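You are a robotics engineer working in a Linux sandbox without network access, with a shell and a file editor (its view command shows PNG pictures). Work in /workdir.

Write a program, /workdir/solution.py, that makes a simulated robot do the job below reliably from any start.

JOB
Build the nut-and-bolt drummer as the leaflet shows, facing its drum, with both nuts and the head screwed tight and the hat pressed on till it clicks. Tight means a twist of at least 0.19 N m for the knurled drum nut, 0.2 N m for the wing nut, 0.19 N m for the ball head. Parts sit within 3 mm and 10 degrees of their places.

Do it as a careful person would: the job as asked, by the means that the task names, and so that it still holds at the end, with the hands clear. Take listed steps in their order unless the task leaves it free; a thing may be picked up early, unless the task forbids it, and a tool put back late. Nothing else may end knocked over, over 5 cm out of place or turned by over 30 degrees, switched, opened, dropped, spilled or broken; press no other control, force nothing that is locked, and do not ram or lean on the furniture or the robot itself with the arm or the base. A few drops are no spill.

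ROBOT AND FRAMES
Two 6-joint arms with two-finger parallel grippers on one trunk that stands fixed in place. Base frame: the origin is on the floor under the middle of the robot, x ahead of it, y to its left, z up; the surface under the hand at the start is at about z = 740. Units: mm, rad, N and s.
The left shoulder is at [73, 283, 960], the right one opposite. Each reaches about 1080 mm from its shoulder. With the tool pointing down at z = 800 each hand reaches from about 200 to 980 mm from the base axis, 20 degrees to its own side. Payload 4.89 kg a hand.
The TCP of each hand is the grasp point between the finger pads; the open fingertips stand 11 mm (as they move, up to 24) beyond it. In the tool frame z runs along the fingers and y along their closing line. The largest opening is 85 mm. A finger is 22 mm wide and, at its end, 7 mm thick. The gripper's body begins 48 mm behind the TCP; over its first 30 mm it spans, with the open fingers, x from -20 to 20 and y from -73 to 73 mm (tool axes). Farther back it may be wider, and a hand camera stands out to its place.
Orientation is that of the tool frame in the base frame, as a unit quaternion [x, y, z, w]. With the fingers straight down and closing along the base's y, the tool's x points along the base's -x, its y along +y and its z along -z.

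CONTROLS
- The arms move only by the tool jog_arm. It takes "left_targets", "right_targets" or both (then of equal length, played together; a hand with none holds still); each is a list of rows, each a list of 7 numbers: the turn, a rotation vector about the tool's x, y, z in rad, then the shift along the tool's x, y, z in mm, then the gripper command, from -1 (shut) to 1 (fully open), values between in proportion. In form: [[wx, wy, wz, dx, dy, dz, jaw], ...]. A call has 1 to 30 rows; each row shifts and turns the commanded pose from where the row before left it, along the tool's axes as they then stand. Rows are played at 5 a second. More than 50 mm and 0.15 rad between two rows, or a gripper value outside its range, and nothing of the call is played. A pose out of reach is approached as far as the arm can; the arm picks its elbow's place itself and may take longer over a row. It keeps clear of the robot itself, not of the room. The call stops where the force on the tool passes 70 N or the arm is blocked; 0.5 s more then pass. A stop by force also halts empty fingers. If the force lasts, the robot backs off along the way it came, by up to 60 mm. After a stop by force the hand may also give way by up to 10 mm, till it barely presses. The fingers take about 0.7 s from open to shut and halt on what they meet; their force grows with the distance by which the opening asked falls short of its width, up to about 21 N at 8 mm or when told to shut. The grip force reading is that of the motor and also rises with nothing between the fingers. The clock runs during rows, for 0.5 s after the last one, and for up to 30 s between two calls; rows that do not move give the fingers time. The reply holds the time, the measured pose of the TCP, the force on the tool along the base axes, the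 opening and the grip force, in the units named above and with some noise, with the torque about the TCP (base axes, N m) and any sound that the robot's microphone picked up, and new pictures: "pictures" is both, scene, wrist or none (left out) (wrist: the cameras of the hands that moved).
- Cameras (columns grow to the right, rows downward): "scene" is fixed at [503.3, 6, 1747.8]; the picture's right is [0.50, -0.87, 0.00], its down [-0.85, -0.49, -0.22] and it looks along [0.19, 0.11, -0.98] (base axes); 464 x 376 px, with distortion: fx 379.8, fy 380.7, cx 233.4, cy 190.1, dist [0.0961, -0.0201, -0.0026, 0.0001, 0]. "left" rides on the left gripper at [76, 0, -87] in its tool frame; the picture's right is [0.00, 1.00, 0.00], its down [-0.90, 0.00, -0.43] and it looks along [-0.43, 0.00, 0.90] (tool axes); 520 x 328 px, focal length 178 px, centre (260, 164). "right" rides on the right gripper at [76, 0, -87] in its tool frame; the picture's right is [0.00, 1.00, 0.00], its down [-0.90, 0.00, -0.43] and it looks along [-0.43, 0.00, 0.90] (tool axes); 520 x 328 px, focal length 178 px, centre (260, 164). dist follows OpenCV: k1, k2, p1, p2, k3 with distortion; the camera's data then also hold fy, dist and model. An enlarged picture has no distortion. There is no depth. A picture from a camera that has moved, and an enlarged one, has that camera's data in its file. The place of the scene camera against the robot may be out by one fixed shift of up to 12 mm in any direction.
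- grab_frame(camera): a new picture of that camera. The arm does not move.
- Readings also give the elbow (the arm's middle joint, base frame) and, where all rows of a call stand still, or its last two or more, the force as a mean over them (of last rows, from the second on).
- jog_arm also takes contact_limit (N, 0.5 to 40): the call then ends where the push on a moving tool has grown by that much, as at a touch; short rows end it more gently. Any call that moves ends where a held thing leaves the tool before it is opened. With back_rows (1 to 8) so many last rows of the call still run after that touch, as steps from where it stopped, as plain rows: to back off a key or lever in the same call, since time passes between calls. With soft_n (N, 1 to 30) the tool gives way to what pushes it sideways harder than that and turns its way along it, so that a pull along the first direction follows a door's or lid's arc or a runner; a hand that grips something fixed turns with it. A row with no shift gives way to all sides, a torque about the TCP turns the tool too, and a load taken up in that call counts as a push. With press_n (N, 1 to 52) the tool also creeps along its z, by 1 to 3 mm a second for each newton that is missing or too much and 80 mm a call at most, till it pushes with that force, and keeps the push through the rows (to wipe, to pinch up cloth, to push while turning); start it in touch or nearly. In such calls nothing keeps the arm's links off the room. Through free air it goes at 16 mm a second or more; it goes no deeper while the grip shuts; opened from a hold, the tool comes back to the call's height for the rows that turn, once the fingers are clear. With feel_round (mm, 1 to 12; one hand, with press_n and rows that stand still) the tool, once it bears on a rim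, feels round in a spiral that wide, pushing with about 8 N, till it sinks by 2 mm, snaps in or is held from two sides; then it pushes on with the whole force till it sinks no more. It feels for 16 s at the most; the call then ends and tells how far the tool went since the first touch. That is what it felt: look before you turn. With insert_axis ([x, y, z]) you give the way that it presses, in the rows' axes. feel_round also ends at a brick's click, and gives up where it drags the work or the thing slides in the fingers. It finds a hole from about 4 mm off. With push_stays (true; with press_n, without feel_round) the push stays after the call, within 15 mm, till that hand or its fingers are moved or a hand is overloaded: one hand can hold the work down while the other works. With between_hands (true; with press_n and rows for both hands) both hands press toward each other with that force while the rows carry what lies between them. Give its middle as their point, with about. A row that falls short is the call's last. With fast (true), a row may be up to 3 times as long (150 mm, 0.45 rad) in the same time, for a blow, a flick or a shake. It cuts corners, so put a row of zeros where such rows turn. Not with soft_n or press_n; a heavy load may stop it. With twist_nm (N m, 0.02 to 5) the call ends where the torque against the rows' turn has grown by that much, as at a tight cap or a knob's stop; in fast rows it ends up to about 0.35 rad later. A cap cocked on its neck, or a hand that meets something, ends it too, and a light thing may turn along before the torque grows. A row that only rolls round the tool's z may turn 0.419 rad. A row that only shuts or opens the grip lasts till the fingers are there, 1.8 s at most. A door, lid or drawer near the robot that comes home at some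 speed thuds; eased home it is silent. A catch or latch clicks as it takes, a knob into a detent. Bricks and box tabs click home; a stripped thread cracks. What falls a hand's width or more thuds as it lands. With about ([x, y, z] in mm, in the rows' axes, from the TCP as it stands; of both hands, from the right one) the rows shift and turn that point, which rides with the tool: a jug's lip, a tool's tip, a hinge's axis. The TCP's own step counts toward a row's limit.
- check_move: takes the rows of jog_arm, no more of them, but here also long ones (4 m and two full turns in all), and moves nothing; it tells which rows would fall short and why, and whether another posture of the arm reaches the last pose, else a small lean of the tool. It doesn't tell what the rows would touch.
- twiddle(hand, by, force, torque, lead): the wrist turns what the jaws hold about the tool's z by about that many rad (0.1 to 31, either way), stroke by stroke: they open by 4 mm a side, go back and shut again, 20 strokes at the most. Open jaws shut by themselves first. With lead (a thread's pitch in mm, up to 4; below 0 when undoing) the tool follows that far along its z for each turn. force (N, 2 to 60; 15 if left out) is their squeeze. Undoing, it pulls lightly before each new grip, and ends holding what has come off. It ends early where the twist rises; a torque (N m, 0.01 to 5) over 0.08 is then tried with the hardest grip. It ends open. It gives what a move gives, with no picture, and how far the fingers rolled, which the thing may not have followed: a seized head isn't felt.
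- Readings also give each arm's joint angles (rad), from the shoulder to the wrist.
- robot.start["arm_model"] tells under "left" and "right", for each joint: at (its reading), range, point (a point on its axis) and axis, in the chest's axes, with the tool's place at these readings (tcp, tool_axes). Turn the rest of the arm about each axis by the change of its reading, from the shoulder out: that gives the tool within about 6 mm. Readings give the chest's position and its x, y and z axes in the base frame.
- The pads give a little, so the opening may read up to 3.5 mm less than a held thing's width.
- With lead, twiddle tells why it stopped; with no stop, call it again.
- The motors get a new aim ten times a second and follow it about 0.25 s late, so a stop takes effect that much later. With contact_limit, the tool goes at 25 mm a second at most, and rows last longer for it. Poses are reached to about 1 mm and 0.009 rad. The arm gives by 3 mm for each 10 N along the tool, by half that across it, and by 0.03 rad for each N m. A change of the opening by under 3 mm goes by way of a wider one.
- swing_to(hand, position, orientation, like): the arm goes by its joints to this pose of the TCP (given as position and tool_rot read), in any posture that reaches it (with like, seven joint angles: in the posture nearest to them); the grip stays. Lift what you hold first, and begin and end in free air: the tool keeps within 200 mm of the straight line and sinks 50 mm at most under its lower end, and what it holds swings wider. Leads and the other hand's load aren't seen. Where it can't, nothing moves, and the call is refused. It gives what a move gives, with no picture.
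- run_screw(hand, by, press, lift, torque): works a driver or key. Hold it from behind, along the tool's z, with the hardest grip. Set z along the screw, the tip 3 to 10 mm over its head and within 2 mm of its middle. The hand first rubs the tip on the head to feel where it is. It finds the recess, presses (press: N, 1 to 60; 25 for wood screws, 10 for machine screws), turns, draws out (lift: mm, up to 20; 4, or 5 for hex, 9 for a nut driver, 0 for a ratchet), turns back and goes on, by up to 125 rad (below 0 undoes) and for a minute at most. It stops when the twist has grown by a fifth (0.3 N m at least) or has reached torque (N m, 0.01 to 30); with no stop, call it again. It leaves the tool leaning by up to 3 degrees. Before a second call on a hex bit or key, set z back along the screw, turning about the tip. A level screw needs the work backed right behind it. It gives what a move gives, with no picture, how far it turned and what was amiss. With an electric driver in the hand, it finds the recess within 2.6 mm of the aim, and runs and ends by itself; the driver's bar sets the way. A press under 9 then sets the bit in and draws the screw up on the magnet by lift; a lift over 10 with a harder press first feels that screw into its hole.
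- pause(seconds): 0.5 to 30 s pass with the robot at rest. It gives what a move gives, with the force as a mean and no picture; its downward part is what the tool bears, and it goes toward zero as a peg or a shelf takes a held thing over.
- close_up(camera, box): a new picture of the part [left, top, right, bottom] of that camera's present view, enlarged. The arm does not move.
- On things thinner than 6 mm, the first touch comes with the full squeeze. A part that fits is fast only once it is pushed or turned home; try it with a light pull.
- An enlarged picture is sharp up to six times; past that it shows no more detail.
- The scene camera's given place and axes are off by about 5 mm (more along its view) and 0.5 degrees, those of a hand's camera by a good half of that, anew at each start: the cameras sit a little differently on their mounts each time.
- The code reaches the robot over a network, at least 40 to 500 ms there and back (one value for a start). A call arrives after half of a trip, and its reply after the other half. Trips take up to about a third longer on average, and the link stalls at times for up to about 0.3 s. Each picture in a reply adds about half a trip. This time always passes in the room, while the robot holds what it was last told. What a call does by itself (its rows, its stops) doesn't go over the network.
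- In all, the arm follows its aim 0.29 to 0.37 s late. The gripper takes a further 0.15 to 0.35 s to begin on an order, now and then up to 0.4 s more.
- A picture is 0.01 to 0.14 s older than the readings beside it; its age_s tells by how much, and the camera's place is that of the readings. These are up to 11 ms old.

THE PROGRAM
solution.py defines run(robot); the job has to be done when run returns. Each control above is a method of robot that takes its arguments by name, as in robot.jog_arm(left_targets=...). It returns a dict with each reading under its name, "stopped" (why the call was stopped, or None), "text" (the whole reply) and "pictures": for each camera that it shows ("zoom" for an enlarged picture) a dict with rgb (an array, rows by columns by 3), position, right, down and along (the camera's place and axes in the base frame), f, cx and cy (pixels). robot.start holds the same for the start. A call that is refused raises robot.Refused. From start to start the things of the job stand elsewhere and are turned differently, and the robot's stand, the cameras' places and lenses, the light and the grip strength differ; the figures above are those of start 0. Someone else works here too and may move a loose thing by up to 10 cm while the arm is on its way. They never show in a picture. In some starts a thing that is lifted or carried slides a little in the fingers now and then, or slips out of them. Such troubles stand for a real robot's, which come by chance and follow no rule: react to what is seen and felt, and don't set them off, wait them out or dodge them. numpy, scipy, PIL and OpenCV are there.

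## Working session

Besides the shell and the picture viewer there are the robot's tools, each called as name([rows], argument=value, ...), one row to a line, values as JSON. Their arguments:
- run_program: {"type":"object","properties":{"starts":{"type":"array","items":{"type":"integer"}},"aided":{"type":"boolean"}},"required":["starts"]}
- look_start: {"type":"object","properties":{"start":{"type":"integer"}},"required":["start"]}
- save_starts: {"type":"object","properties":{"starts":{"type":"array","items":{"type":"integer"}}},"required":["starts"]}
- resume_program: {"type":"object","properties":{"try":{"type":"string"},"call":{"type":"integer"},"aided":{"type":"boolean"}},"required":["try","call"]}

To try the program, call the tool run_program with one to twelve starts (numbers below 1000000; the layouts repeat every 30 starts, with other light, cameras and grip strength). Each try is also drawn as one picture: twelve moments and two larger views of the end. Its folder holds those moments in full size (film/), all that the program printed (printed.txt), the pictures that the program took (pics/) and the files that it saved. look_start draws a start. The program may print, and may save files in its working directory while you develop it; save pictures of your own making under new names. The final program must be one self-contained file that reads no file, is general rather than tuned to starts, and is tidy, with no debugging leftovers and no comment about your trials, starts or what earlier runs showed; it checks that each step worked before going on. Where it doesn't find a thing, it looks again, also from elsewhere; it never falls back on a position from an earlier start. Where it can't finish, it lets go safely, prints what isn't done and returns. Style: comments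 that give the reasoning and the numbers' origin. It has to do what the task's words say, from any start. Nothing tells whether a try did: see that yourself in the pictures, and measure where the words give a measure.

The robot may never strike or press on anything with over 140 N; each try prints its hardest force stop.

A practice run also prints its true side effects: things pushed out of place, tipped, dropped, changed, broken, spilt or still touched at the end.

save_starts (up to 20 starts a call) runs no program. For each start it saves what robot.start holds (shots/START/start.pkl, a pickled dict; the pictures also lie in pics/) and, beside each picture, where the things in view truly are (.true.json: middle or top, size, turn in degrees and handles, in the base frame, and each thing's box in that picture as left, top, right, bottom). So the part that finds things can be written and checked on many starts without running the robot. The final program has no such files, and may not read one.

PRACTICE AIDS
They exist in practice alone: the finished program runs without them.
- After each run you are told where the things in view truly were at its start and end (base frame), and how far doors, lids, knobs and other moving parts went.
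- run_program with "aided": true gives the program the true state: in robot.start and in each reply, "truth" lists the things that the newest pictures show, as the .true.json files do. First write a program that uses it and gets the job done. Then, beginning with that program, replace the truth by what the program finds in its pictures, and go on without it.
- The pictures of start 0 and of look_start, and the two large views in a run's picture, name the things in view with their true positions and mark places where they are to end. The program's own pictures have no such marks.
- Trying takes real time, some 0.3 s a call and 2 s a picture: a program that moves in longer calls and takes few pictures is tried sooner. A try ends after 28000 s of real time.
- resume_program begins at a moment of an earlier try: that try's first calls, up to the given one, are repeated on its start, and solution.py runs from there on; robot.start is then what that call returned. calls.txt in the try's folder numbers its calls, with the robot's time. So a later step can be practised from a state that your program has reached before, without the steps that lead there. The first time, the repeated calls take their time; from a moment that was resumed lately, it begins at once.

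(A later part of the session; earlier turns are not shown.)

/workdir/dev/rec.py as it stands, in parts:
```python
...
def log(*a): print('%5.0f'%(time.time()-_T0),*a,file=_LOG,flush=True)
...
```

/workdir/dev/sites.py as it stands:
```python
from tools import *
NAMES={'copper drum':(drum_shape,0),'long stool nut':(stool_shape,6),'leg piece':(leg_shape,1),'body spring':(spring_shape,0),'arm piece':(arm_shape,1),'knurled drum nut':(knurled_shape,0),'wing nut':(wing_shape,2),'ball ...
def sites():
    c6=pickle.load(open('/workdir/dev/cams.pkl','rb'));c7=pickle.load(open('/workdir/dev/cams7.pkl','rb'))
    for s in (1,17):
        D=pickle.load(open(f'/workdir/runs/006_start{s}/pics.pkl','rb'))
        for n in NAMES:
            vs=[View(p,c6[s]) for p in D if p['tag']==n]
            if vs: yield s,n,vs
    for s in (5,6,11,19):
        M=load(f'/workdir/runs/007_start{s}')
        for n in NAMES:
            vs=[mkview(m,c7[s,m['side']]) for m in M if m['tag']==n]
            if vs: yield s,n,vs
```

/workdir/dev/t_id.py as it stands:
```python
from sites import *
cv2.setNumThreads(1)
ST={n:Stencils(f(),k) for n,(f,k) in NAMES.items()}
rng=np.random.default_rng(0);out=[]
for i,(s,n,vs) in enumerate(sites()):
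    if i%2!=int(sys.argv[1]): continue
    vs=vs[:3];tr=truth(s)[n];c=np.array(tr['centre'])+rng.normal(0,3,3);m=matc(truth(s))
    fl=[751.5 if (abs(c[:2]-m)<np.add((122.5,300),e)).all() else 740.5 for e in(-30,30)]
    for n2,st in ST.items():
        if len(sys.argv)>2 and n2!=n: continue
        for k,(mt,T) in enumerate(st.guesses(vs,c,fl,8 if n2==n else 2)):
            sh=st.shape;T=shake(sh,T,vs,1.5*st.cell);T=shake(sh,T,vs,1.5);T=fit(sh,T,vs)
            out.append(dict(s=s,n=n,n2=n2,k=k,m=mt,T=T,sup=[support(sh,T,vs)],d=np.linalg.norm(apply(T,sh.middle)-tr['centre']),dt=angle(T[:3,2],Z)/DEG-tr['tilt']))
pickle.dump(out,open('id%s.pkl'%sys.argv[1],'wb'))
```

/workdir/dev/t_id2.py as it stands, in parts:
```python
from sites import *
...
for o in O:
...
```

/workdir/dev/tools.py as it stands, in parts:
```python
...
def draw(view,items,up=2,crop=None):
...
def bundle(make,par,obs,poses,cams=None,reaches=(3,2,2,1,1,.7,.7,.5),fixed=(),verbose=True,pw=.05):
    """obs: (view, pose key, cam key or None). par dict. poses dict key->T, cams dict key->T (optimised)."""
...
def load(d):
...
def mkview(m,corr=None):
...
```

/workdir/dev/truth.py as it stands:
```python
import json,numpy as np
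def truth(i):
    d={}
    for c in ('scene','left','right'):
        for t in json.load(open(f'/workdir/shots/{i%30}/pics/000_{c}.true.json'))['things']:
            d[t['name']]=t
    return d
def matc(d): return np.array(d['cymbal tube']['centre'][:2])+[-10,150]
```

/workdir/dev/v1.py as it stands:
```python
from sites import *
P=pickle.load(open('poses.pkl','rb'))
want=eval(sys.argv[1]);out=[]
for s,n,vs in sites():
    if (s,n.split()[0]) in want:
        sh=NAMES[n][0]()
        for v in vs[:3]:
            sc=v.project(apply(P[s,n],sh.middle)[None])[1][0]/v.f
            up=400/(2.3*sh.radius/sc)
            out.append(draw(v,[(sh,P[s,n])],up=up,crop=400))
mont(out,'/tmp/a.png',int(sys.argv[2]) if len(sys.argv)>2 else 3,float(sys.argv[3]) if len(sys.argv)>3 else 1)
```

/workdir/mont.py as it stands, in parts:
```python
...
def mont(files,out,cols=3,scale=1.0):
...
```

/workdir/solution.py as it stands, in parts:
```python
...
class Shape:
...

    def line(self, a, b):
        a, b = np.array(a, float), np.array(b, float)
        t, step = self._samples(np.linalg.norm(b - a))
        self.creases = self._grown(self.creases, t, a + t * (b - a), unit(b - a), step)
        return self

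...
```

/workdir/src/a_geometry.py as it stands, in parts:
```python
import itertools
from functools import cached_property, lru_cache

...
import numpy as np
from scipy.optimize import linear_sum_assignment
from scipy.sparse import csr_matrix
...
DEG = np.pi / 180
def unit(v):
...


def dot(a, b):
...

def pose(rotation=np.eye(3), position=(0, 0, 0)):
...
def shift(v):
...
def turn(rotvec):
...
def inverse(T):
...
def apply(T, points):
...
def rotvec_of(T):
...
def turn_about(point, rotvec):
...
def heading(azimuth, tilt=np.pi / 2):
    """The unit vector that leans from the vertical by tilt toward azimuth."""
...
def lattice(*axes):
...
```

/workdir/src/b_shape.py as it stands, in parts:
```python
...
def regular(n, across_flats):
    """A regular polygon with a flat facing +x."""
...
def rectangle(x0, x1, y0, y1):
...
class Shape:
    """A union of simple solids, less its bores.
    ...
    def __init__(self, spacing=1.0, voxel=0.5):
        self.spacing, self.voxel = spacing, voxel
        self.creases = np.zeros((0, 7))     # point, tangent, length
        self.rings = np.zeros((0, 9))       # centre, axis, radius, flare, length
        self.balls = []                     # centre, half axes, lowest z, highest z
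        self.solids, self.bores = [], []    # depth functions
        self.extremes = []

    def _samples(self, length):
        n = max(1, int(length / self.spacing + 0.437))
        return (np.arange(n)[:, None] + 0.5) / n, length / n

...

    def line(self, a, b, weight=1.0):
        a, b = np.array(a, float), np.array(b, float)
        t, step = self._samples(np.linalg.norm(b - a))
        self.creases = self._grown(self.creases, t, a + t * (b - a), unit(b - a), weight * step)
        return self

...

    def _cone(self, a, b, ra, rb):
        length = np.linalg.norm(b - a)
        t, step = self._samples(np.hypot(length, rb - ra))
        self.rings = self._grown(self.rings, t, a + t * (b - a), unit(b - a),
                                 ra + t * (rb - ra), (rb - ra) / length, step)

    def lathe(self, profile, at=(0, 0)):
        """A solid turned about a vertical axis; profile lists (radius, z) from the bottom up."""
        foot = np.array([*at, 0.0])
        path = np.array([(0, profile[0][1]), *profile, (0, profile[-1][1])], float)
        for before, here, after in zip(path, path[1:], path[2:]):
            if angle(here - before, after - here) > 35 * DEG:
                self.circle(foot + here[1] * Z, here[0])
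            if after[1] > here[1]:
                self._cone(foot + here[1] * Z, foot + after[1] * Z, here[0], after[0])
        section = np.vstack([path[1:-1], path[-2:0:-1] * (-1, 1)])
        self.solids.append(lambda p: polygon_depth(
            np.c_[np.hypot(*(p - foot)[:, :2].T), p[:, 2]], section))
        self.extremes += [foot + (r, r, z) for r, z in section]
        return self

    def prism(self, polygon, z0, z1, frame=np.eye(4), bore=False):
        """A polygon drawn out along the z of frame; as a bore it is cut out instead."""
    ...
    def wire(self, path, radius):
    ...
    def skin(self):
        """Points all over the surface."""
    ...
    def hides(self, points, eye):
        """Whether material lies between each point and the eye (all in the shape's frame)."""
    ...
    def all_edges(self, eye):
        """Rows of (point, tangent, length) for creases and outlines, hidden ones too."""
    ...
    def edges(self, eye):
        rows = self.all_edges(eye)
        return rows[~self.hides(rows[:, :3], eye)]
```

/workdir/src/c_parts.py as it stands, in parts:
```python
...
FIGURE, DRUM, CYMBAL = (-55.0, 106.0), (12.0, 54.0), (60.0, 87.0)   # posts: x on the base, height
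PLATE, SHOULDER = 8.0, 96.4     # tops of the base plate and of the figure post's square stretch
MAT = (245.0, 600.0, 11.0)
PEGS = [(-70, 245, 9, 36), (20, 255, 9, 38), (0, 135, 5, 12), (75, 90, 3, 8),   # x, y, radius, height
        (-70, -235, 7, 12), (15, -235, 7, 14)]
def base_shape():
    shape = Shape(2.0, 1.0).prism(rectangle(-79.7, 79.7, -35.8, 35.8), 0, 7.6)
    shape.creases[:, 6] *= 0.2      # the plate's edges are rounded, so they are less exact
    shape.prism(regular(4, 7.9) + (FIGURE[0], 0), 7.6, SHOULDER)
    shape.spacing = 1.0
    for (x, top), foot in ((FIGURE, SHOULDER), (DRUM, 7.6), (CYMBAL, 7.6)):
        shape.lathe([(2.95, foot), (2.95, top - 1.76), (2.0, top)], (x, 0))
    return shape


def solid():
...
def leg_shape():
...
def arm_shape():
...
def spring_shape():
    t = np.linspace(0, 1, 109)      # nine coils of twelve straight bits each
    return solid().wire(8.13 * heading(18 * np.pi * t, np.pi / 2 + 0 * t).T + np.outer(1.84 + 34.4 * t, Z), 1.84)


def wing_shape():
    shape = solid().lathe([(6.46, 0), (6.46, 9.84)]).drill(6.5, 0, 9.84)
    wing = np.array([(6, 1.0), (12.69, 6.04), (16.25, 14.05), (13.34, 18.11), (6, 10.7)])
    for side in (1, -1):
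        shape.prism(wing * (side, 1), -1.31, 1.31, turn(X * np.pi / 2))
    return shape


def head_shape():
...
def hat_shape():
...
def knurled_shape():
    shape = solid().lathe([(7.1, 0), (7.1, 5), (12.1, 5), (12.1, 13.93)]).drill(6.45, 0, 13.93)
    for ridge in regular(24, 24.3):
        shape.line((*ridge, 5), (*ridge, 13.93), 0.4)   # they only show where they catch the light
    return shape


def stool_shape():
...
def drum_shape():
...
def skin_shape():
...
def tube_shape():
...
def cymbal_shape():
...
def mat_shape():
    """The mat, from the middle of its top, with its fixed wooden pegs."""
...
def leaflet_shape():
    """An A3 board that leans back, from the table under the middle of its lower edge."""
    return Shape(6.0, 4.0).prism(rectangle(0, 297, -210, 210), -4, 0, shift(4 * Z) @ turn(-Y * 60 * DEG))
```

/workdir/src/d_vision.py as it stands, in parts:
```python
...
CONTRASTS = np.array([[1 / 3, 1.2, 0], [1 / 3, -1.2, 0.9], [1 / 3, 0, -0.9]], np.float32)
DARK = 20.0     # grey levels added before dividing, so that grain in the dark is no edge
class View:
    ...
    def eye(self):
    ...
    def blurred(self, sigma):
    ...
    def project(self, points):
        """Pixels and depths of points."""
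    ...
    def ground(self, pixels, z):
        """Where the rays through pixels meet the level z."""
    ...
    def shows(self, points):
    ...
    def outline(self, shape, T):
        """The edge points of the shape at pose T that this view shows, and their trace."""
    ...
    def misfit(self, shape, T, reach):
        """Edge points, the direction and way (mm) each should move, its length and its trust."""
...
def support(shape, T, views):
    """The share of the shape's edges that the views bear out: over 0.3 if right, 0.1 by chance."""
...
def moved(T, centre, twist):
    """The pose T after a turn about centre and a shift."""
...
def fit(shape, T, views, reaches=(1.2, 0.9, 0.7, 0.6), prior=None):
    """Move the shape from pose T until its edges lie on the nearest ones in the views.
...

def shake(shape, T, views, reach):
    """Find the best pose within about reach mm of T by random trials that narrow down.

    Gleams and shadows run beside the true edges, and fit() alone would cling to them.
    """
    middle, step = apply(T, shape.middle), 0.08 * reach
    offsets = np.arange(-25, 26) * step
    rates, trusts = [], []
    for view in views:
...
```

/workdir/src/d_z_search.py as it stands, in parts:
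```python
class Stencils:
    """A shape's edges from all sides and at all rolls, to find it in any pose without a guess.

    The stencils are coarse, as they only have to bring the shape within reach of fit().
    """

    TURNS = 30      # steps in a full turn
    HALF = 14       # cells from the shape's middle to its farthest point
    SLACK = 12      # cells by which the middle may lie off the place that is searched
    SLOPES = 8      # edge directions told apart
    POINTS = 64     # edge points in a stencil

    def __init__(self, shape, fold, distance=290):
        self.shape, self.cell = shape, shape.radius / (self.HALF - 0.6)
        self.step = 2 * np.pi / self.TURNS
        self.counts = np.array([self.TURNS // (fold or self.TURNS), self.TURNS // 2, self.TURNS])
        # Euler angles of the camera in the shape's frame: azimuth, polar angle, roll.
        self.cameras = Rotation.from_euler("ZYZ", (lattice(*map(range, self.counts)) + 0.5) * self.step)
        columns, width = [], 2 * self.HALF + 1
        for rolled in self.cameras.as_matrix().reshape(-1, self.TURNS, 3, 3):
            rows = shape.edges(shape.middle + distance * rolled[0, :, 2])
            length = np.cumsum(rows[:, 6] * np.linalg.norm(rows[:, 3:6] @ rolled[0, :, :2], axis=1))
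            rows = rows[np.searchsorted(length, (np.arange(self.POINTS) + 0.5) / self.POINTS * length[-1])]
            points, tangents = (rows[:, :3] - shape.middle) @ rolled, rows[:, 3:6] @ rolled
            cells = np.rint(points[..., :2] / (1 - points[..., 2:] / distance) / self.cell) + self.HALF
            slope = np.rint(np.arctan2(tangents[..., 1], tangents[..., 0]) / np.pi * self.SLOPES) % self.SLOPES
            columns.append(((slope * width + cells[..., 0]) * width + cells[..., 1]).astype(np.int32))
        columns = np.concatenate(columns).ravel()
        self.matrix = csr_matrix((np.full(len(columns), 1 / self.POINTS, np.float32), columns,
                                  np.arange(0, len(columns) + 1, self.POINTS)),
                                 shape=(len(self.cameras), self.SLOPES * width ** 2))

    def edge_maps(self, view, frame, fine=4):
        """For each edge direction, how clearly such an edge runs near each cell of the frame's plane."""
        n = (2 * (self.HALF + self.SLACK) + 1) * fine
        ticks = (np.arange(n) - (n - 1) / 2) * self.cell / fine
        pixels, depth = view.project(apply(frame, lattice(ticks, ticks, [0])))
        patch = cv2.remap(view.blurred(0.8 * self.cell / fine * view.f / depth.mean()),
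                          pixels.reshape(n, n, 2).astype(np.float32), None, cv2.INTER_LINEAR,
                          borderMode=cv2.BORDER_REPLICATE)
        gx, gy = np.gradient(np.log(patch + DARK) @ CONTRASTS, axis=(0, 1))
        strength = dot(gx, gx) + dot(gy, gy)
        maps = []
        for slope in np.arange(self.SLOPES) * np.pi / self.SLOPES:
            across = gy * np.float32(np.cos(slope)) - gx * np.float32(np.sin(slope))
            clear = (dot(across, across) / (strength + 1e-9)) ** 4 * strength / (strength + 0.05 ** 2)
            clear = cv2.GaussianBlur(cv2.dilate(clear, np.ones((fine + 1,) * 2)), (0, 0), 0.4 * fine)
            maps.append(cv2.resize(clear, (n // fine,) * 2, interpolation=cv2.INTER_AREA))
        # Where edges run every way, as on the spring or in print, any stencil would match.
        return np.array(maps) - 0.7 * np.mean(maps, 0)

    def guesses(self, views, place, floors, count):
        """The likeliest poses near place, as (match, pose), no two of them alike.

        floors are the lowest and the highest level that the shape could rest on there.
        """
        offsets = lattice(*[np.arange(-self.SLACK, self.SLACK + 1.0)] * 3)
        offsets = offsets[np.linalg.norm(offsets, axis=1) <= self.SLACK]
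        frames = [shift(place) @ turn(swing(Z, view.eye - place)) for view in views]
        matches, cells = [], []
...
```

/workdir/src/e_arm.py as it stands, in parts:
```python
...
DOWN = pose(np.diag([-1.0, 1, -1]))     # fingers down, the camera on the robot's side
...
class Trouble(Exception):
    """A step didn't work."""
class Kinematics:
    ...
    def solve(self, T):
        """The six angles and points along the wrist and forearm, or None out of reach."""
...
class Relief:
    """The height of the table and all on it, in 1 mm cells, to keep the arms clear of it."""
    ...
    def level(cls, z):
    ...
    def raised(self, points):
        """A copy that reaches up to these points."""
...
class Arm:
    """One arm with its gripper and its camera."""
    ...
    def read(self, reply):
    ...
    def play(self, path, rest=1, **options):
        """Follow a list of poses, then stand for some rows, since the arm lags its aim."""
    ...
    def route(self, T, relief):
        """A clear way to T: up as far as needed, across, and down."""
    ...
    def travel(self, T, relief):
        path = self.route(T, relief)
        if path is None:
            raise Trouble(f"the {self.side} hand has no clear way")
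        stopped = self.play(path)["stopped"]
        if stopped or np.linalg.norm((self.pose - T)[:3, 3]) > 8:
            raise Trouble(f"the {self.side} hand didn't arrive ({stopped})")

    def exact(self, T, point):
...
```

```bash
cd /workdir/dev; cat >> t_id2.py <<'EOF'
P={}
for o in sorted(O,key=lambda o:o['sc']):
    if o['n']==o['n2']: P[o['s'],o['n']]=o['T']
pickle.dump(P,open('poses.pkl','wb'))
EOF
python3 t_id2.py >/dev/null; python3 v1.py "[(5,'drum'),(5,'arm'),(11,'body'),(19,'body')]" 4
```

```text
(no output)
```

View /tmp/a.png

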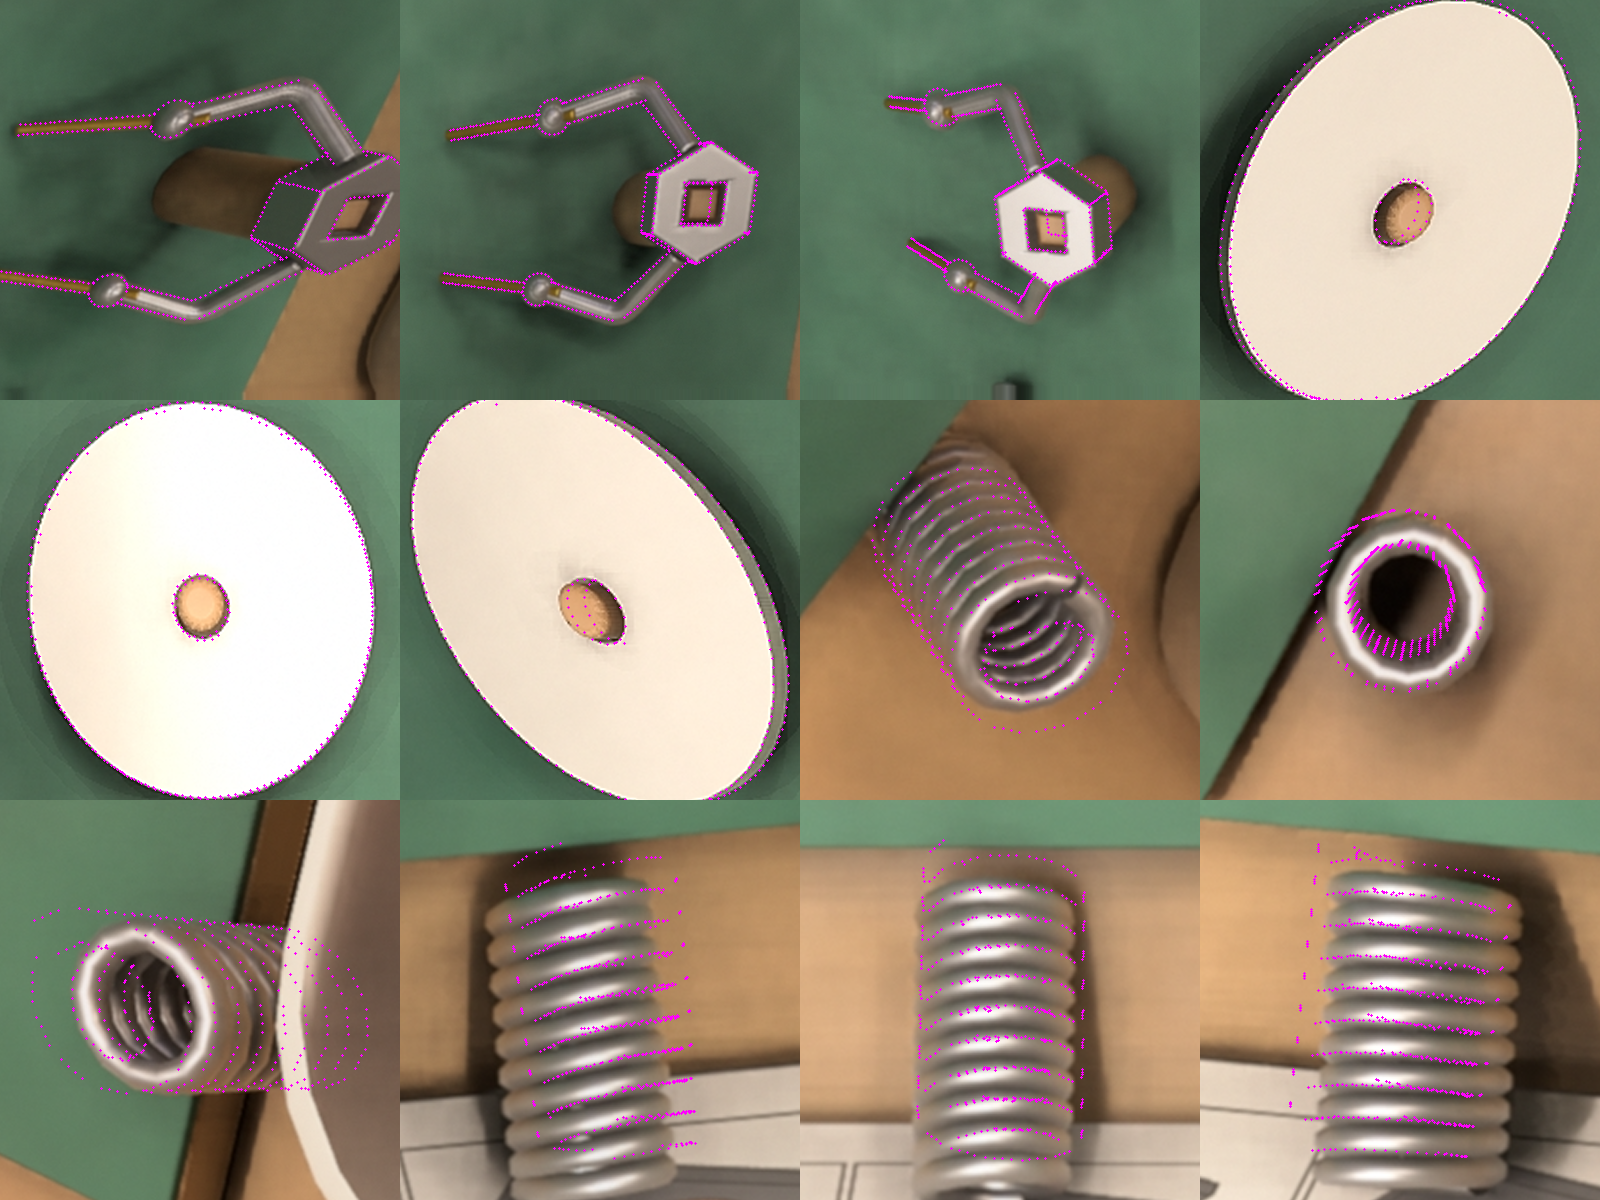

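```bash
cd /workdir && python3 - <<'EOF'
s=open('src/b_shape.py').read()
s=s.replace('''        rows = self.all_edges(eye)
        return rows[~self.hides(rows[:, :3], eye)]''','''        """The rows of the edges that the eye sees."""
        rows = self.all_edges(eye)
        rows = rows[~self.hides(rows[:, :3], eye)]
        # An edge just round the corner lies too shallow for the voxels; interpolation finds it.
        low, depth = self.grid
        ahead = rows[:, :3] + 2 * self.voxel * unit(eye - rows[:, :3])
        return rows[map_coordinates(depth, (ahead - low).T / self.voxel, order=1) < 0.1 * self.voxel]''')
s=s.replace('''    def line(self, a, b, weight=1.0):''','''    def line(self, a, b):''').replace("weight * step)","step)")
s=s.replace('''        self.creases = np.zeros((0, 7))''','''        self.weight = 1.0                   # how much the edges that are added next count
        self.creases = np.zeros((0, 7))''')
s=s.replace('''        n = max(1, int(length / self.spacing + 0.437))
        return (np.arange(n)[:, None] + 0.5) / n, length / n''','''        n = max(1, round(self.weight * length / self.spacing))
        return (np.arange(n)[:, None] + 0.5) / n, self.weight * length / n''')
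s=s.replace("def _cone(","def cone(").replace("self._cone(","self.cone(")
open('src/b_shape.py','w').write(s)
s=open('src/c_parts.py').read()
s=s.replace('''    for ridge in regular(24, 24.3):
        shape.line((*ridge, 5), (*ridge, 13.93), 0.4)   # they only show where they catch the light''','''    shape.weight = 0.4      # the ridges only show where they catch the light
    for ridge in regular(24, 24.3):
        shape.line((*ridge, 5), (*ridge, 13.93))''')
a=s.index('    t = np.linspace(0, 1, 109)');b=s.index('\n\n\ndef wing_shape')
s=s[:a]+'''    t = np.linspace(0, 1, 109)      # nine coils of twelve straight bits each
    helix = 8.13 * heading(18 * np.pi * t, np.pi / 2 + 0 * t).T + np.outer(1.84 + 34.4 * t, Z)
    shape = solid().wire(helix[:13], 1.84).wire(helix[-13:], 1.84)
    # The inner coils all look alike, so the ends and the outline must decide the pose.
    shape.weight = 1.5
    shape.cone(3 * Z, 35 * Z, 9.8, 9.8)
    shape.weight = 0.2
    return shape.wire(helix[12:-12], 1.84)'''+s[b:]
s=s.replace('''    shape = Shape(2.0, 1.0).prism(rectangle(-79.7, 79.7, -35.8, 35.8), 0, 7.6)
    shape.creases[:, 6] *= 0.2      # the plate's edges are rounded, so they are less exact
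    shape.prism(regular(4, 7.9) + (FIGURE[0], 0), 7.6, SHOULDER)
    shape.spacing = 1.0
''','''    shape = Shape(1.0, 1.0).prism(regular(4, 7.9) + (FIGURE[0], 0), 7.6, SHOULDER)
''').replace('''(2.0, top)], (x, 0))
    return shape''','''(2.0, top)], (x, 0))
    shape.weight = 0.25     # the plate's edges are rounded, so they are less exact
    return shape.prism(rectangle(-79.7, 79.7, -35.8, 35.8), 0, 7.6)''')
open('src/c_parts.py','w').write(s)
EOF
sed -i 's/^from scipy.optimize import linear_sum_assignment/from scipy.ndimage import map_coordinates/' src/a_geometry.py
cd dev; sed -i 's/(spring_shape,0)/(spring_shape,1)/' sites.py;  time (python3 t_id.py 0 & python3 t_id.py 1; wait); python3 t_id2.py
```

```text
copper drum 5:0.51/0.69 k0 6:0.39/0.70 k4 19:0.38/0.63 k0 | bad long sto 0.27/0.35 arm piec 0.26/0.29 hat 0.22/0.28
long stool nut 1:0.34/0.55 k2 5:0.30/0.44 k7 6:0.42/0.53 k1 17:0.22/0.46 k7 19:0.42/0.43 k0 | bad ball hea 0.22/0.28 body spr 0.24/0.26 body spr 0.23/0.26
leg piece 1:0.30/0.55 k7 5:0.30/0.40 k3 6:0.30/0.51 k3 11:0.27/0.44 k2 17:0.28/0.56 k6 19:0.27/0.38 k1 | bad arm piec 0.27/0.27 ball hea 0.25/0.26 arm piec 0.25/0.23
body spring 1:0.50/0.47 k1 5:0.42/0.33 k6 6:0.47/0.45 k3 11:0.42/0.34 k4 17:0.38/0.39 k5 19:0.42/0.34 k1(3,4) | bad long sto 0.24/0.24 long sto 0.24/0.23 knurled  0.30/0.23
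arm piece 1:0.45/0.49 k0 5:0.43/0.38 k0 6:0.32/0.42 k7 11:0.41/0.40 k2 17:0.37/0.49 k1 19:0.42/0.43 k1 | bad leg piec 0.23/0.26 wing nut 0.22/0.23 ball hea 0.29/0.22
knurled drum nut 1:0.33/0.43 k2 5:0.34/0.31 k0 6:0.33/0.44 k5 11:0.41/0.42 k1 17:0.45/0.43 k0 19:0.37/0.48 k1 | bad body spr 0.27/0.25 body spr 0.27/0.25 long sto 0.20/0.24
wing nut 1:0.30/0.55 k5 5:0.38/0.45 k0 6:0.41/0.59 k0 11:0.32/0.48 k6 17:0.34/0.51 k1 19:0.29/0.52 k6 | bad hat 0.28/0.29 arm piec 0.24/0.28 body spr 0.24/0.27
ball head 1:0.41/0.56 k0 5:0.45/0.49 k0 6:0.40/0.49 k0 11:0.25/0.45 k5 19:0.46/0.54 k0 | bad body spr 0.28/0.28 body spr 0.29/0.27 arm piec 0.24/0.26
hat 1:0.52/0.66 k0 5:0.42/0.60 k4 6:0.42/0.48 k4 11:0.53/0.52 k0 17:0.49/0.63 k0 19:0.38/0.57 k5 | bad leg piec 0.25/0.30 leg piec 0.25/0.28 arm piec 0.28/0.25
cymbal 5:0.48/0.38 k3 6:0.47/0.34 k3 19:0.42/0.39 k4 | bad wing nut 0.37/0.44 wing nut 0.38/0.43 leg piec 0.43/0.39
drum skin 5:0.53/0.38 k2 6:0.43/0.35 k5 19:0.52/0.41 k3 | bad leg piec 0.40/0.43 leg piec 0.40/0.42 wing nut 0.31/0.36
cymbal tube 5:0.39/0.62 k0 6:0.31/0.48 k5(3,0) 19:0.34/0.58 k0 | bad ball hea 0.31/0.42 knurled  0.35/0.36 knurled  0.35/0.35
real	1m32.439s
user	2m51.349s
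sys	0m9.071s
```

```bash
cd /workdir/dev; cat > t.py <<'EOF'
from sites import *
P=pickle.load(open('poses.pkl','rb'))
for s,n,vs in sites():
    if n in('drum skin','cymbal') and s in(5,19):
        sh=NAMES[n][0]()
        for v in vs:
            p,a,w,seen,tr=v.misfit(sh,P[s,n],.8);q=apply(inverse(P[s,n]),p);r=np.hypot(q[:,0],q[:,1])
            print(s,n,[(int(m.sum()),round(seen[m].sum()),round(float(np.median(abs(w[m]))),2),round(float(tr[m].mean()),2)) for m in((r>21.9)&(q[:,2]>1),(r>21.9)&(q[:,2]<1),r<21.9) if m.any()])
EOF
python3 t.py
```

```text
5 cymbal [(151, 148, 0.31, 0.47), (40, 39, 0.39, 0.31)]
5 cymbal [(151, 152, 0.13, 0.76), (44, 44, 0.12, 0.75)]
5 cymbal [(151, 150, 0.11, 0.8), (42, 42, 0.24, 0.38)]
5 drum skin [(142, 153, 0.29, 0.49), (69, 74, 0.27, 0.47), (33, 36, 0.36, 0.31)]
5 drum skin [(142, 149, 0.16, 0.69), (66, 69, 0.08, 0.83), (35, 38, 0.17, 0.62)]
5 drum skin [(142, 156, 0.12, 0.76), (70, 77, 0.1, 0.75), (33, 36, 0.19, 0.44)]
19 cymbal [(151, 143, 0.33, 0.44), (40, 38, 0.32, 0.35)]
19 cymbal [(151, 149, 0.08, 0.85), (44, 44, 0.14, 0.68)]
19 cymbal [(151, 145, 0.08, 0.83), (39, 37, 0.2, 0.46)]
19 drum skin [(71, 72, 0.32, 0.41), (140, 145, 0.36, 0.4), (33, 34, 0.33, 0.31)]
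19 drum skin [(64, 64, 0.07, 0.85), (140, 145, 0.09, 0.86), (36, 38, 0.1, 0.78)]
19 drum skin [(73, 76, 0.05, 0.86), (140, 148, 0.05, 0.9), (32, 34, 0.09, 0.55)]
```

```bash
cd /workdir && python3 - <<'EOF'
import pickle,numpy as np
d=pickle.load(open('shots/0/start.pkl','rb'));print(d['arm_model']['left']['range'],d['arm_model']['right']['range'])
import sys;sys.path.insert(0,'dev')
from tools import *
M=load('/workdir/runs/007_start11');T=M[-1]['pose'];print(T)
class R: start=pickle.load(open('shots/11/start.pkl','rb'))
a=Arm(R,'left');a.pose=T
p=a.route(shift([430,480,1060])@DOWN,Relief.level(800))
for x in [T]+p: print(x[:3,3],a.kinematics.solve(x)[0])
EOF
```

```text
[[-2.96706, 2.96706], [-1.65806, 1.95477], [0.0, 0.0], [0.03491, 2.86234], [-1.15192, 4.76475], [-2.96706, 2.96706], [-3.05433, 3.05433]] [[-2.96706, 2.96706], [-1.65806, 1.95477], [0.0, 0.0], [0.03491, 2.86234], [-1.15192, 4.76475], [-2.96706, 2.96706], [-3.05433, 3.05433]]
[[ -0.9   -0.43  -0.05 813.8 ]
 [ -0.42   0.89  -0.15 520.7 ]
 [  0.11  -0.12  -0.99 896.7 ]
 [  0.     0.     0.     1.  ]]
[813.8 520.7 896.7] [-0.35  0.77  1.12  1.78  1.44  0.09]
[771.16 516.18 914.84] [-0.36  0.64  1.29  1.84  1.46  0.03]
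[728.51 511.66 932.99] [-0.37  0.52  1.44  1.88  1.47 -0.03]
[685.87 507.13 951.13] [-0.39  0.4   1.56  1.9   1.49 -0.09]
[643.22 502.61 969.28] [-0.4   0.29  1.68  1.91  1.5  -0.16]
[600.58 498.09 987.42] [-0.42  0.17  1.78  1.91  1.51 -0.22]
[ 557.93  493.57 1005.57] [-0.44  0.05  1.87  1.89  1.53 -0.29]
[ 515.29  489.04 1023.71] [-0.46 -0.07  1.94  1.85  1.54 -0.36]
[ 472.64  484.52 1041.86] [-0.49 -0.2   2.01  1.8   1.56 -0.44]
[ 430.  480. 1060.] [-0.53 -0.33  2.05  1.72  1.57 -0.53]
```

```bash
cd /workdir && cat >> src/c_parts.py <<'EOF'


def waist(width, z0, z1, azimuths=range(0, 180, 15), x=0.0):
    """Pinches across the bore, where the pads touch the part from z0 up to z1.

    A pinch is (frame, width, length): the frame's y is the closing line, its z the line of touch.
    """
    return [(shift((x, 0, (z0 + z1) / 2)) @ turn(Z * (a - 90) * DEG), width, z1 - z0) for a in azimuths]


def ends(height, diameter):
    """The pinch along the bore, for a part that lies too close beside something."""
    return [(shift(Z * height / 2) @ turn(X * np.pi / 2), height, diameter)]


FLATS = (0, 60, 120)


@dataclass(eq=False)
class Part:
    name: str
    shape: Shape
    post: tuple
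    seat: float                 # height of its underside over the mat once it is in place
    pinches: list
    fold: int = 0               # how often it looks the same in a full turn (0: round)
    yaws: tuple = tuple(range(0, 360, 15))      # the ways it may face once it is in place
    reversible: bool = False    # both ends are alike
    mouth: float = 0.0          # height of the bore's lower end over its underside
    twist: float = 0.0          # N m that make it tight, if it is screwed on
    snaps: bool = False         # it is pressed on till it clicks

    @cached_property
    def stencils(self):
        return Stencils(self.shape, self.fold)

    @cached_property
    def cloud(self):
        """About 1500 points of its surface."""
        return self.shape.skin[::len(self.shape.skin) // 1500 + 1]

    def middle(self, T):
        return apply(T, self.shape.middle)

    def righted(self, T):
        """The same pose, with a reversible part's higher end named its top."""
        return T @ turn_about(self.shape.middle, X * np.pi) if self.reversible and T[2, 2] < 0 else T


def kit():
    """The parts in the order of the leaflet's steps 2 to 13."""
    round_the_ball = [(shift(14.55 * Z) @ turn(Z * a * DEG) @ turn(X * 25 * DEG), 26.9, 0) for a in range(0, 360, 30)]
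    return [
        Part("copper drum", drum_shape(), DRUM, 8, waist(42, 0, 36) + ends(36, 40)),
        Part("drum skin", skin_shape(), DRUM, 44, waist(44, 0, 3), reversible=True),
        Part("knurled drum nut", knurled_shape(), DRUM, 47, waist(24.4, 5, 14) + ends(14, 14), twist=0.19),
        Part("cymbal tube", tube_shape(), CYMBAL, 8, waist(12, 0, 70) + ends(70, 12), reversible=True),
        Part("cymbal", cymbal_shape(), CYMBAL, 75, waist(48, 0, 1), mouth=3),
        Part("wing nut", wing_shape(), CYMBAL, 80, waist(13, 0, 9.8, [90]) + waist(32.5, 14, 14, [0]),
             fold=2, twist=0.2),
        Part("long stool nut", stool_shape(), FIGURE, 8, waist(23.8, 0, 28, FLATS) + ends(28, 23)
             + waist(27.5, 0, 28, (30, 90, 150)), fold=6, yaws=tuple(range(0, 360, 60)), reversible=True),
        Part("leg piece", leg_shape(), FIGURE, 36, waist(21.4, 0, 12, FLATS) + waist(24.7, 0, 12, [90]),
             fold=1, yaws=(0,)),
        Part("body spring", spring_shape(), FIGURE, 48, waist(20, 2, 36) + ends(38, 16), fold=1, reversible=True),
        Part("arm piece", arm_shape(), FIGURE, 86, waist(21.4, 0, 12, FLATS) + waist(52.9, -3, -3, [89], x=13),
             fold=1, yaws=(0,)),
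        Part("ball head", head_shape(), FIGURE, 98, waist(26.9, 14.55, 14.55) + round_the_ball + ends(31.4, 4),
             twist=0.19),
        Part("hat", hat_shape(), (FIGURE[0], 129.4), 123.5, waist(18.6, 1.5, 8.2, FLATS) + waist(32, 0, 1.5),
             fold=6, yaws=tuple(range(0, 360, 60)), snaps=True)]
EOF
sed -i 's/^from functools import/from dataclasses import dataclass\nfrom functools import/' src/a_geometry.py
python3 - <<'EOF'
s=open('/workdir/src/d_z_search.py').read()
a=s.index("        gx, gy = np.gradient");b=s.index("    def guesses")
s=s[:a]+'''        return np.array([cv2.resize(edges, (n // fine,) * 2, interpolation=cv2.INTER_AREA)
                         for edges in edges_by_slope(patch, fine)])

'''+s[b:]
s=s.replace("    SLOPES = 8      # edge directions told apart\n","").replace("self.SLOPES","SLOPES")
s=s.replace('''            slope = np.rint(np.arctan2(tangents[..., 1], tangents[..., 0]) / np.pi * SLOPES) % SLOPES
            columns.append(((slope * width''','''            columns.append(((slope_of(tangents) * width''')
s='''

SLOPES = 8      # edge directions told apart in the coarse searches


def slope_of(tangents):
    return np.rint(np.arctan2(tangents[..., 1], tangents[..., 0]) / np.pi * SLOPES).astype(int) % SLOPES


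def edges_by_slope(rgb, spread):
    """For each direction (in array axes), how clearly such an edge runs within about spread pixels."""
    gx, gy = np.gradient(np.log(rgb + DARK) @ CONTRASTS, axis=(0, 1))
    strength = dot(gx, gx) + dot(gy, gy)
    maps = []
    for slope in np.arange(SLOPES) * np.pi / SLOPES:
        across = gy * np.float32(np.cos(slope)) - gx * np.float32(np.sin(slope))
        clear = (dot(across, across) / (strength + 1e-9)) ** 4 * strength / (strength + 0.05 ** 2)
        maps.append(cv2.GaussianBlur(cv2.dilate(clear, np.ones((spread + 1,) * 2)), (0, 0), 0.4 * spread))
    # Where edges run every way, as on the spring or in print, any shape would match.
    return np.array(maps) - 0.7 * np.mean(maps, 0)


def slide(shape, T, view, reach, yaws, step=4.0):
    """Find a shape that stands as at T, but up to reach mm aside and turned by one of the yaws."""
    maps = edges_by_slope(view.blurred(0.8), 2)
    shifts = lattice(*[np.arange(-reach, reach + 1, step)] * 2, [0])
    found = []
    for yaw in yaws:
        turned = turn_about(T[:3, 3], Z * yaw) @ T
        points, _, normals, _, _ = view.outline(shape, turned)
        some = slice(None, None, len(points) // 150 + 1)
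        pixels = np.rint(view.project(points[some] + shifts[:, None])[0].clip(0, view.size - 1)).astype(int)
        match = maps[slope_of(normals[some] * (1, -1)), pixels[..., 1], pixels[..., 0]].sum(1) \\
            / (pixels.shape[1] + 1)
        found.append((match.max(), shift(shifts[match.argmax()]) @ turned))
    return max(found, key=lambda item: item[0])[1]
'''+s
open('/workdir/src/d_z_search.py','w').write(s)
s=open('/workdir/src/d_vision.py').read()
s=s.replace('''def shake(''','''def stiffness(turns, shifts):
    """The prior for a pose that is known to within these turns and shifts along the base axes."""
    return np.diag(0.3 / np.r_[turns * np.ones(3), shifts * np.ones(3)] ** 2)


STANDING = stiffness(np.array([0.005, 0.005, 5]) * DEG, np.array([10, 10, 0.01]))   # it can only slide


def fit_camera(shape, T, views, correction, reaches):
    """As fit(), but the camera's seat on its mount is an unknown as well."""
    for reach in reaches:
        A, b = np.diag([2e4, 2e4, 100, .1, .1, .1] + [3e3] * 3 + [.1] * 3), np.zeros(12)    # damping
        for view in views:
            view.camera = view.given @ correction
            points, across, way, seen, trust = view.misfit(shape, T, reach)
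            axes = view.camera[:3, :3]
            J = np.c_[np.cross(points - T[:3, 3], across), across,
                      -np.cross(points - view.eye, across) @ axes, -across @ axes]
            A += J.T * (seen * trust) @ J
            b += J.T * (seen * trust) @ way
        step = np.linalg.solve(A, b)
        T, correction = moved(T, T[:3, 3], step[:6]), correction @ shift(step[9:]) @ turn(step[6:9])
    return T, correction


def shake(''')
open('/workdir/src/d_vision.py','w').write(s)
s=open('/workdir/src/e_arm.py').read()
s=s.replace('''        path = self.route(T, relief)
        if path is None:
            raise Trouble(f"the {self.side} hand has no clear way")
        stopped = self.play(path)["stopped"]
        if stopped or np.linalg.norm((self.pose - T)[:3, 3]) > 8:
            raise Trouble(f"the {self.side} hand didn't arrive ({stopped})")
''','''        for _ in range(3):
            path = self.route(T, relief)
            if path is None:
                raise Trouble(f"the {self.side} hand has no clear way")
            stopped = self.play(path)["stopped"]
            if stopped:
                raise Trouble(f"the {self.side} hand was stopped on its way: {stopped}")
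            if np.linalg.norm((self.pose - T)[:3, 3]) < 5:
                return
        raise Trouble(f"the {self.side} hand falls short")
''')
open('/workdir/src/e_arm.py','w').write(s)
EOF
cat > src/f_bench.py <<'EOF'


# ----------------------------------------------------------------------------
# The workbench: what stands where, as far as it has been seen.
# ----------------------------------------------------------------------------

TABLE = 740.0       # the table's height as given; the base, once measured, refines it


def chroma(rgb):
    """Red against green and blue against green, which shadows hardly change."""
    logs = np.log(rgb + 8)
    return logs[..., ::2] - logs[..., 1:2]


def find_mat(view):
    """The mat's pose, from the one green patch of its size, or None."""
    green = (chroma(view.blurred(1)) < (-0.1, 0.05)).all(2).astype(np.uint8)
    for contour in cv2.findContours(green, cv2.RETR_EXTERNAL, cv2.CHAIN_APPROX_NONE)[0]:
        border = view.ground(contour[:, 0], TABLE + MAT[2])
        centre, size, degrees = cv2.minAreaRect(border[:, :2].astype(np.float32))
        if np.allclose(sorted(size), MAT[:2], rtol=0.12):
            yaw = (degrees + 90 * (size[0] > size[1]) + 90) % 180 - 90
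            return shift((*centre, TABLE + MAT[2])) @ turn(Z * yaw * DEG)
    return None


def disc(radius):
    return cv2.getStructuringElement(cv2.MORPH_ELLIPSE, (2 * radius + 1,) * 2)


class Bench:
    """The poses of the mat, the base, the leaflet and the parts, and the clutter round them."""

    def __init__(self):
        self.mat_shape, self.base_shape, self.leaflet_shape = mat_shape(), base_shape(), leaflet_shape()
        self.mat = self.base = self.leaflet = None
        self.clutter = {}       # for each patch looked at, points on top of its large things
        self.loose = {}         # part: pose
        self.built = {}         # part: pose on the base

    def floor(self, points, margin=0):
        """The height of the mat or the table under the points, with the mat grown by margin."""
        on_mat = (abs(apply(inverse(self.mat), points)[..., :2]) < np.divide(MAT[:2], 2) + margin).all(-1)
        return self.mat[2, 3] - MAT[2] * ~on_mat

    def assembly(self):
        return [(part.shape, self.base @ T) for part, T in self.built.items()]

    def things(self, but=None):
        """(shape, pose) of the base and the parts."""
        return [(self.base_shape, self.base), *self.assembly(),
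                *((part.shape, T) for part, T in self.loose.items() if part is not but)]

    def relief(self, but=None):
        """The heights of everything but one part."""
        top = lattice(*(np.arange(-size / 2, size / 2, 0.7) for size in MAT[:2]), [0.0])
        for x, y, radius, height in PEGS:
            top[np.hypot(top[:, 0] - x, top[:, 1] - y) < radius, 2] = height
        points = [apply(self.mat, top), *self.clutter.values(),
                  *(apply(T, shape.skin) for shape, T in self.things(but))]
        if self.leaflet is not None:
            points.append(apply(self.leaflet @ LEAFLET_LEAN,
                                lattice(np.arange(0, 298, 1.4), np.arange(-210, 210, 0.7), [0])))
        return Relief.level(self.mat[2, 3] - MAT[2]).raised(np.vstack(points))

    def strays(self, view, centre, half):
        """Places in a patch of the bench with edges that no known thing explains.

        Large things beside the mat (baskets, shirts) are noted as clutter on the way.
        """
        axes = [np.arange(-h - 45, h + 46.0) for h in half]     # with a border, to judge sizes
        points = centre + lattice(*axes, [0])
        points[:, 2] = self.floor(points) + 0.5

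        def picture(values):
            return np.reshape(values, (len(axes[0]), len(axes[1]), -1)).astype(np.float32).squeeze()
        view.blockers += [(self.mat_shape, self.mat), *self.things()]
        if self.leaflet is not None:
            view.blockers.append((self.leaflet_shape, self.leaflet))
        shown = cv2.erode(picture(view.shows(points)), disc(5)) > 0
        on_mat, on_table = (picture(self.floor(points, m) == self.mat[2, 3] - MAT[2] * (m > 0)) > 0 for m in (-4, 5))
        rgb = cv2.remap(view.blurred(0.8), picture(view.project(points)[0]), None, cv2.INTER_LINEAR)

        # Wood is redder than green and greener than blue by over 0.1; cloth and plastic aren't.
        red, blue = chroma(rgb).transpose(2, 0, 1)
        wood = (red > 0.07) & (blue < -0.14) & (red < -2 * blue)
        large = cv2.morphologyEx(picture(shown & on_table & ~wood), cv2.MORPH_CLOSE, disc(3))
        large = cv2.morphologyEx(large, cv2.MORPH_OPEN, disc(28), borderValue=0)
        inward = cv2.distanceTransform(large.astype(np.uint8), cv2.DIST_L2, 3).ravel()
        # Rims are up to 60 mm high and heaps up to 120; what is seen may lie at any such height.
        foot, height = points[inward > 0], (57 + inward[inward > 0]).clip(62, 120)
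        self.clutter[tuple(centre.round())] = np.vstack([
            foot + (view.eye - foot) * (1, 1, 0) * h / (view.eye[2] - foot[:, 2:]) + np.outer(height, Z)
            for h in (0, 60)])

        gx, gy = np.gradient(np.log(rgb + DARK) @ CONTRASTS, axis=(0, 1))
        edges = (dot(gx, gx) + dot(gy, gy) > 0.09 ** 2) & shown & (on_mat | on_table) \
            & (cv2.dilate(large, disc(6)) == 0)
        crowd = cv2.GaussianBlur(picture(edges), (0, 0), 10)
        peaks = (crowd == cv2.dilate(crowd, disc(12))) & (crowd > 0.08)
        return list(points[peaks.ravel() & (abs(points - centre)[:, :2] <= np.add(half, 6)).all(1)])

    def rests(self, part, T):
        """A factor, 1 where the part at T lies on the mat, the table, the base's plate or a peg."""
        corners, middle = apply(T, part.shape.corners), part.middle(T)
        sunk = (self.floor(corners, -2) - corners[:, 2]).max()
        afloat = corners[:, 2].min() - self.floors(middle, part.shape.radius)[1]
        return 1 - 0.1 * np.clip(max(sunk, afloat) - 2.5, 0, 4)

    def floors(self, place, radius):
        """The lowest and the highest level that a part within radius of place may rest on."""
        low, high = self.floor(place, -radius), self.floor(place, radius)
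        x, y, _ = apply(inverse(self.mat), place)
        perches = [height for px, py, _, height in PEGS if np.hypot(x - px, y - py) < radius]
        x, y, _ = apply(inverse(self.base), place)
        perches += [top for px, top in (FIGURE, DRUM, CYMBAL, HEAD_PEG) if np.hypot(x - px, y) < radius + 20]
        return low, high + max([PLATE * (abs(x) < 80 + radius and abs(y) < 36 + radius), *perches])

    def matches(self, part, views, place, count):
        """(score, pose) for the likeliest poses of the part near place."""
        found = []
        for match, T in part.stencils.guesses(views, place, self.floors(place, part.shape.radius + 10), count):
            if match > 0.22:
                T = shake(part.shape, T, views, 1.5 * part.stencils.cell)
                T = fit(part.shape, shake(part.shape, T, views, 1.5), views)
                found.append((support(part.shape, T, views) * self.rests(part, T), part.righted(T)))
        return found

    def is_free(self, part, T):
        """Whether the part could be at T without sharing its room with a known thing."""
        points = apply(T, part.cloud[::4])
        return all((shape.depth(apply(inverse(other), points)) > -0.5).mean() < 0.12
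                   for shape, other in self.things(but=part)
                   if np.linalg.norm(apply(other, shape.middle) - part.middle(T)) < shape.radius + part.shape.radius)
EOF
python3 - <<'EOF'
s=open('/workdir/src/c_parts.py').read()
s=s.replace("shift(4 * Z) @ turn(-Y * 60 * DEG))","LEAFLET_LEAN)").replace("MAT = (245","HEAD_PEG = (FIGURE[0], 129.4)   # the hat's post, once the head is on\nLEAFLET_LEAN = shift(4 * Z) @ turn(-Y * 60 * DEG)\nMAT = (245").replace("(FIGURE[0], 129.4), 123.5","HEAD_PEG, 123.5")
open('/workdir/src/c_parts.py','w').write(s)
EOF
cat > dev/t.py <<'EOF'
from sites import *
c7=pickle.load(open('cams7.pkl','rb'));obs=[];poses={};out=[]
for s in (5,6,11,19):
    M=load(f'/workdir/runs/007_start{s}');m=matc(truth(s));b=Bench()
    ov=mkview(M[0]);b.mat=find_mat(ov);print(s,b.mat[:3,3]-[*m,751],rotvec_of(b.mat)/DEG)
    t=time.time();v=mkview(M[1]);B=slide(b.base_shape,b.mat@turn(-Z*np.pi/2),v,120,np.arange(0,360,4)*DEG);print(' base',B[:3,3]-[*m,751],rotvec_of(B)/DEG,time.time()-t)
    ov=mkview(M[0],c7[s,'left']);t=time.time()
    L=slide(b.leaflet_shape,shift([m[0]+160,m[1],741]),ov,100,np.arange(-20,21,1.)*DEG);print(' leaf',L[:3,3]-[*m,741],rotvec_of(L)/DEG,time.time()-t)
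    poses[s]=L;obs+=[(mkview(x,c7[s,x['side']]),s,None) for x in M if not x['tag'].startswith('cal') and x['side']=='left']
def leaf(w,h,t,z,a): return Shape(5.,3.).prism(rectangle(0,h,-w,w),-t,0,shift(z*Z)@turn(-Y*a*DEG))
pl=dict(w=210,h=297,t=4,z=4,a=60)
bundle(leaf,pl,[o for o in obs if o[0].f<200],poses,reaches=(12,12,8,8),fixed=list(pl),pw=.001,verbose=False)
bundle(leaf,pl,obs,poses,reaches=(8,8,5,5,3,3,2,2,1,1),fixed=['z','a'],pw=.001)
mont([draw(o[0],[(leaf(**pl),poses[o[1]])],up=1.5) for o in obs if o[0].f<200],'/tmp/a.png',2,1)
EOF
cd dev; python3 t.py
```

```text
5 [-1.76 -1.6   0.  ] [0.   0.   0.08]
 base [-41.76  -1.6    0.  ] [  0.     0.   -89.92] 3.216289520263672
 leaf [168. -68.   0.] [0. 0. 2.] 0.6373789310455322
6 [0.66 1.22 0.  ] [0.   0.   0.14]
 base [-43.34   1.22   0.  ] [  0.     0.   -89.86] 3.2034666538238525
 leaf [164.   4.   0.] [0. 0. 0.] 0.5744915008544922
11 [-1.91 -0.83  0.  ] [ 0.    0.   -0.05]
 base [-45.91  -0.83   0.  ] [ 0.    0.   89.95] 3.231616497039795
 leaf [180.  20.   0.] [ 0.  0. -2.] 0.6426730155944824
19 [ 2.69 -2.06  0.  ] [ 0.    0.   -0.47]
 base [-41.31  -2.06   0.  ] [ 0.    0.   89.53] 3.3224310874938965
 leaf [124. -88.   0.] [0. 0. 0.] 0.6619014739990234
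rms 0.206 w 1870 {'w': 210.24, 'h': 307.5, 't': -0.0, 'z': 4, 'a': 60}
 pose 5 [908.86 -88.56 743.74] tilt 0.4 yaw 1.5
 pose 6 [904.24  34.3  742.45] tilt 0.3 yaw -0.5
 pose 11 [919.14  50.73 741.97] tilt 0.4 yaw -1.9
 pose 19 [811.21 -50.21 747.35] tilt 19.3 yaw -1.6
```

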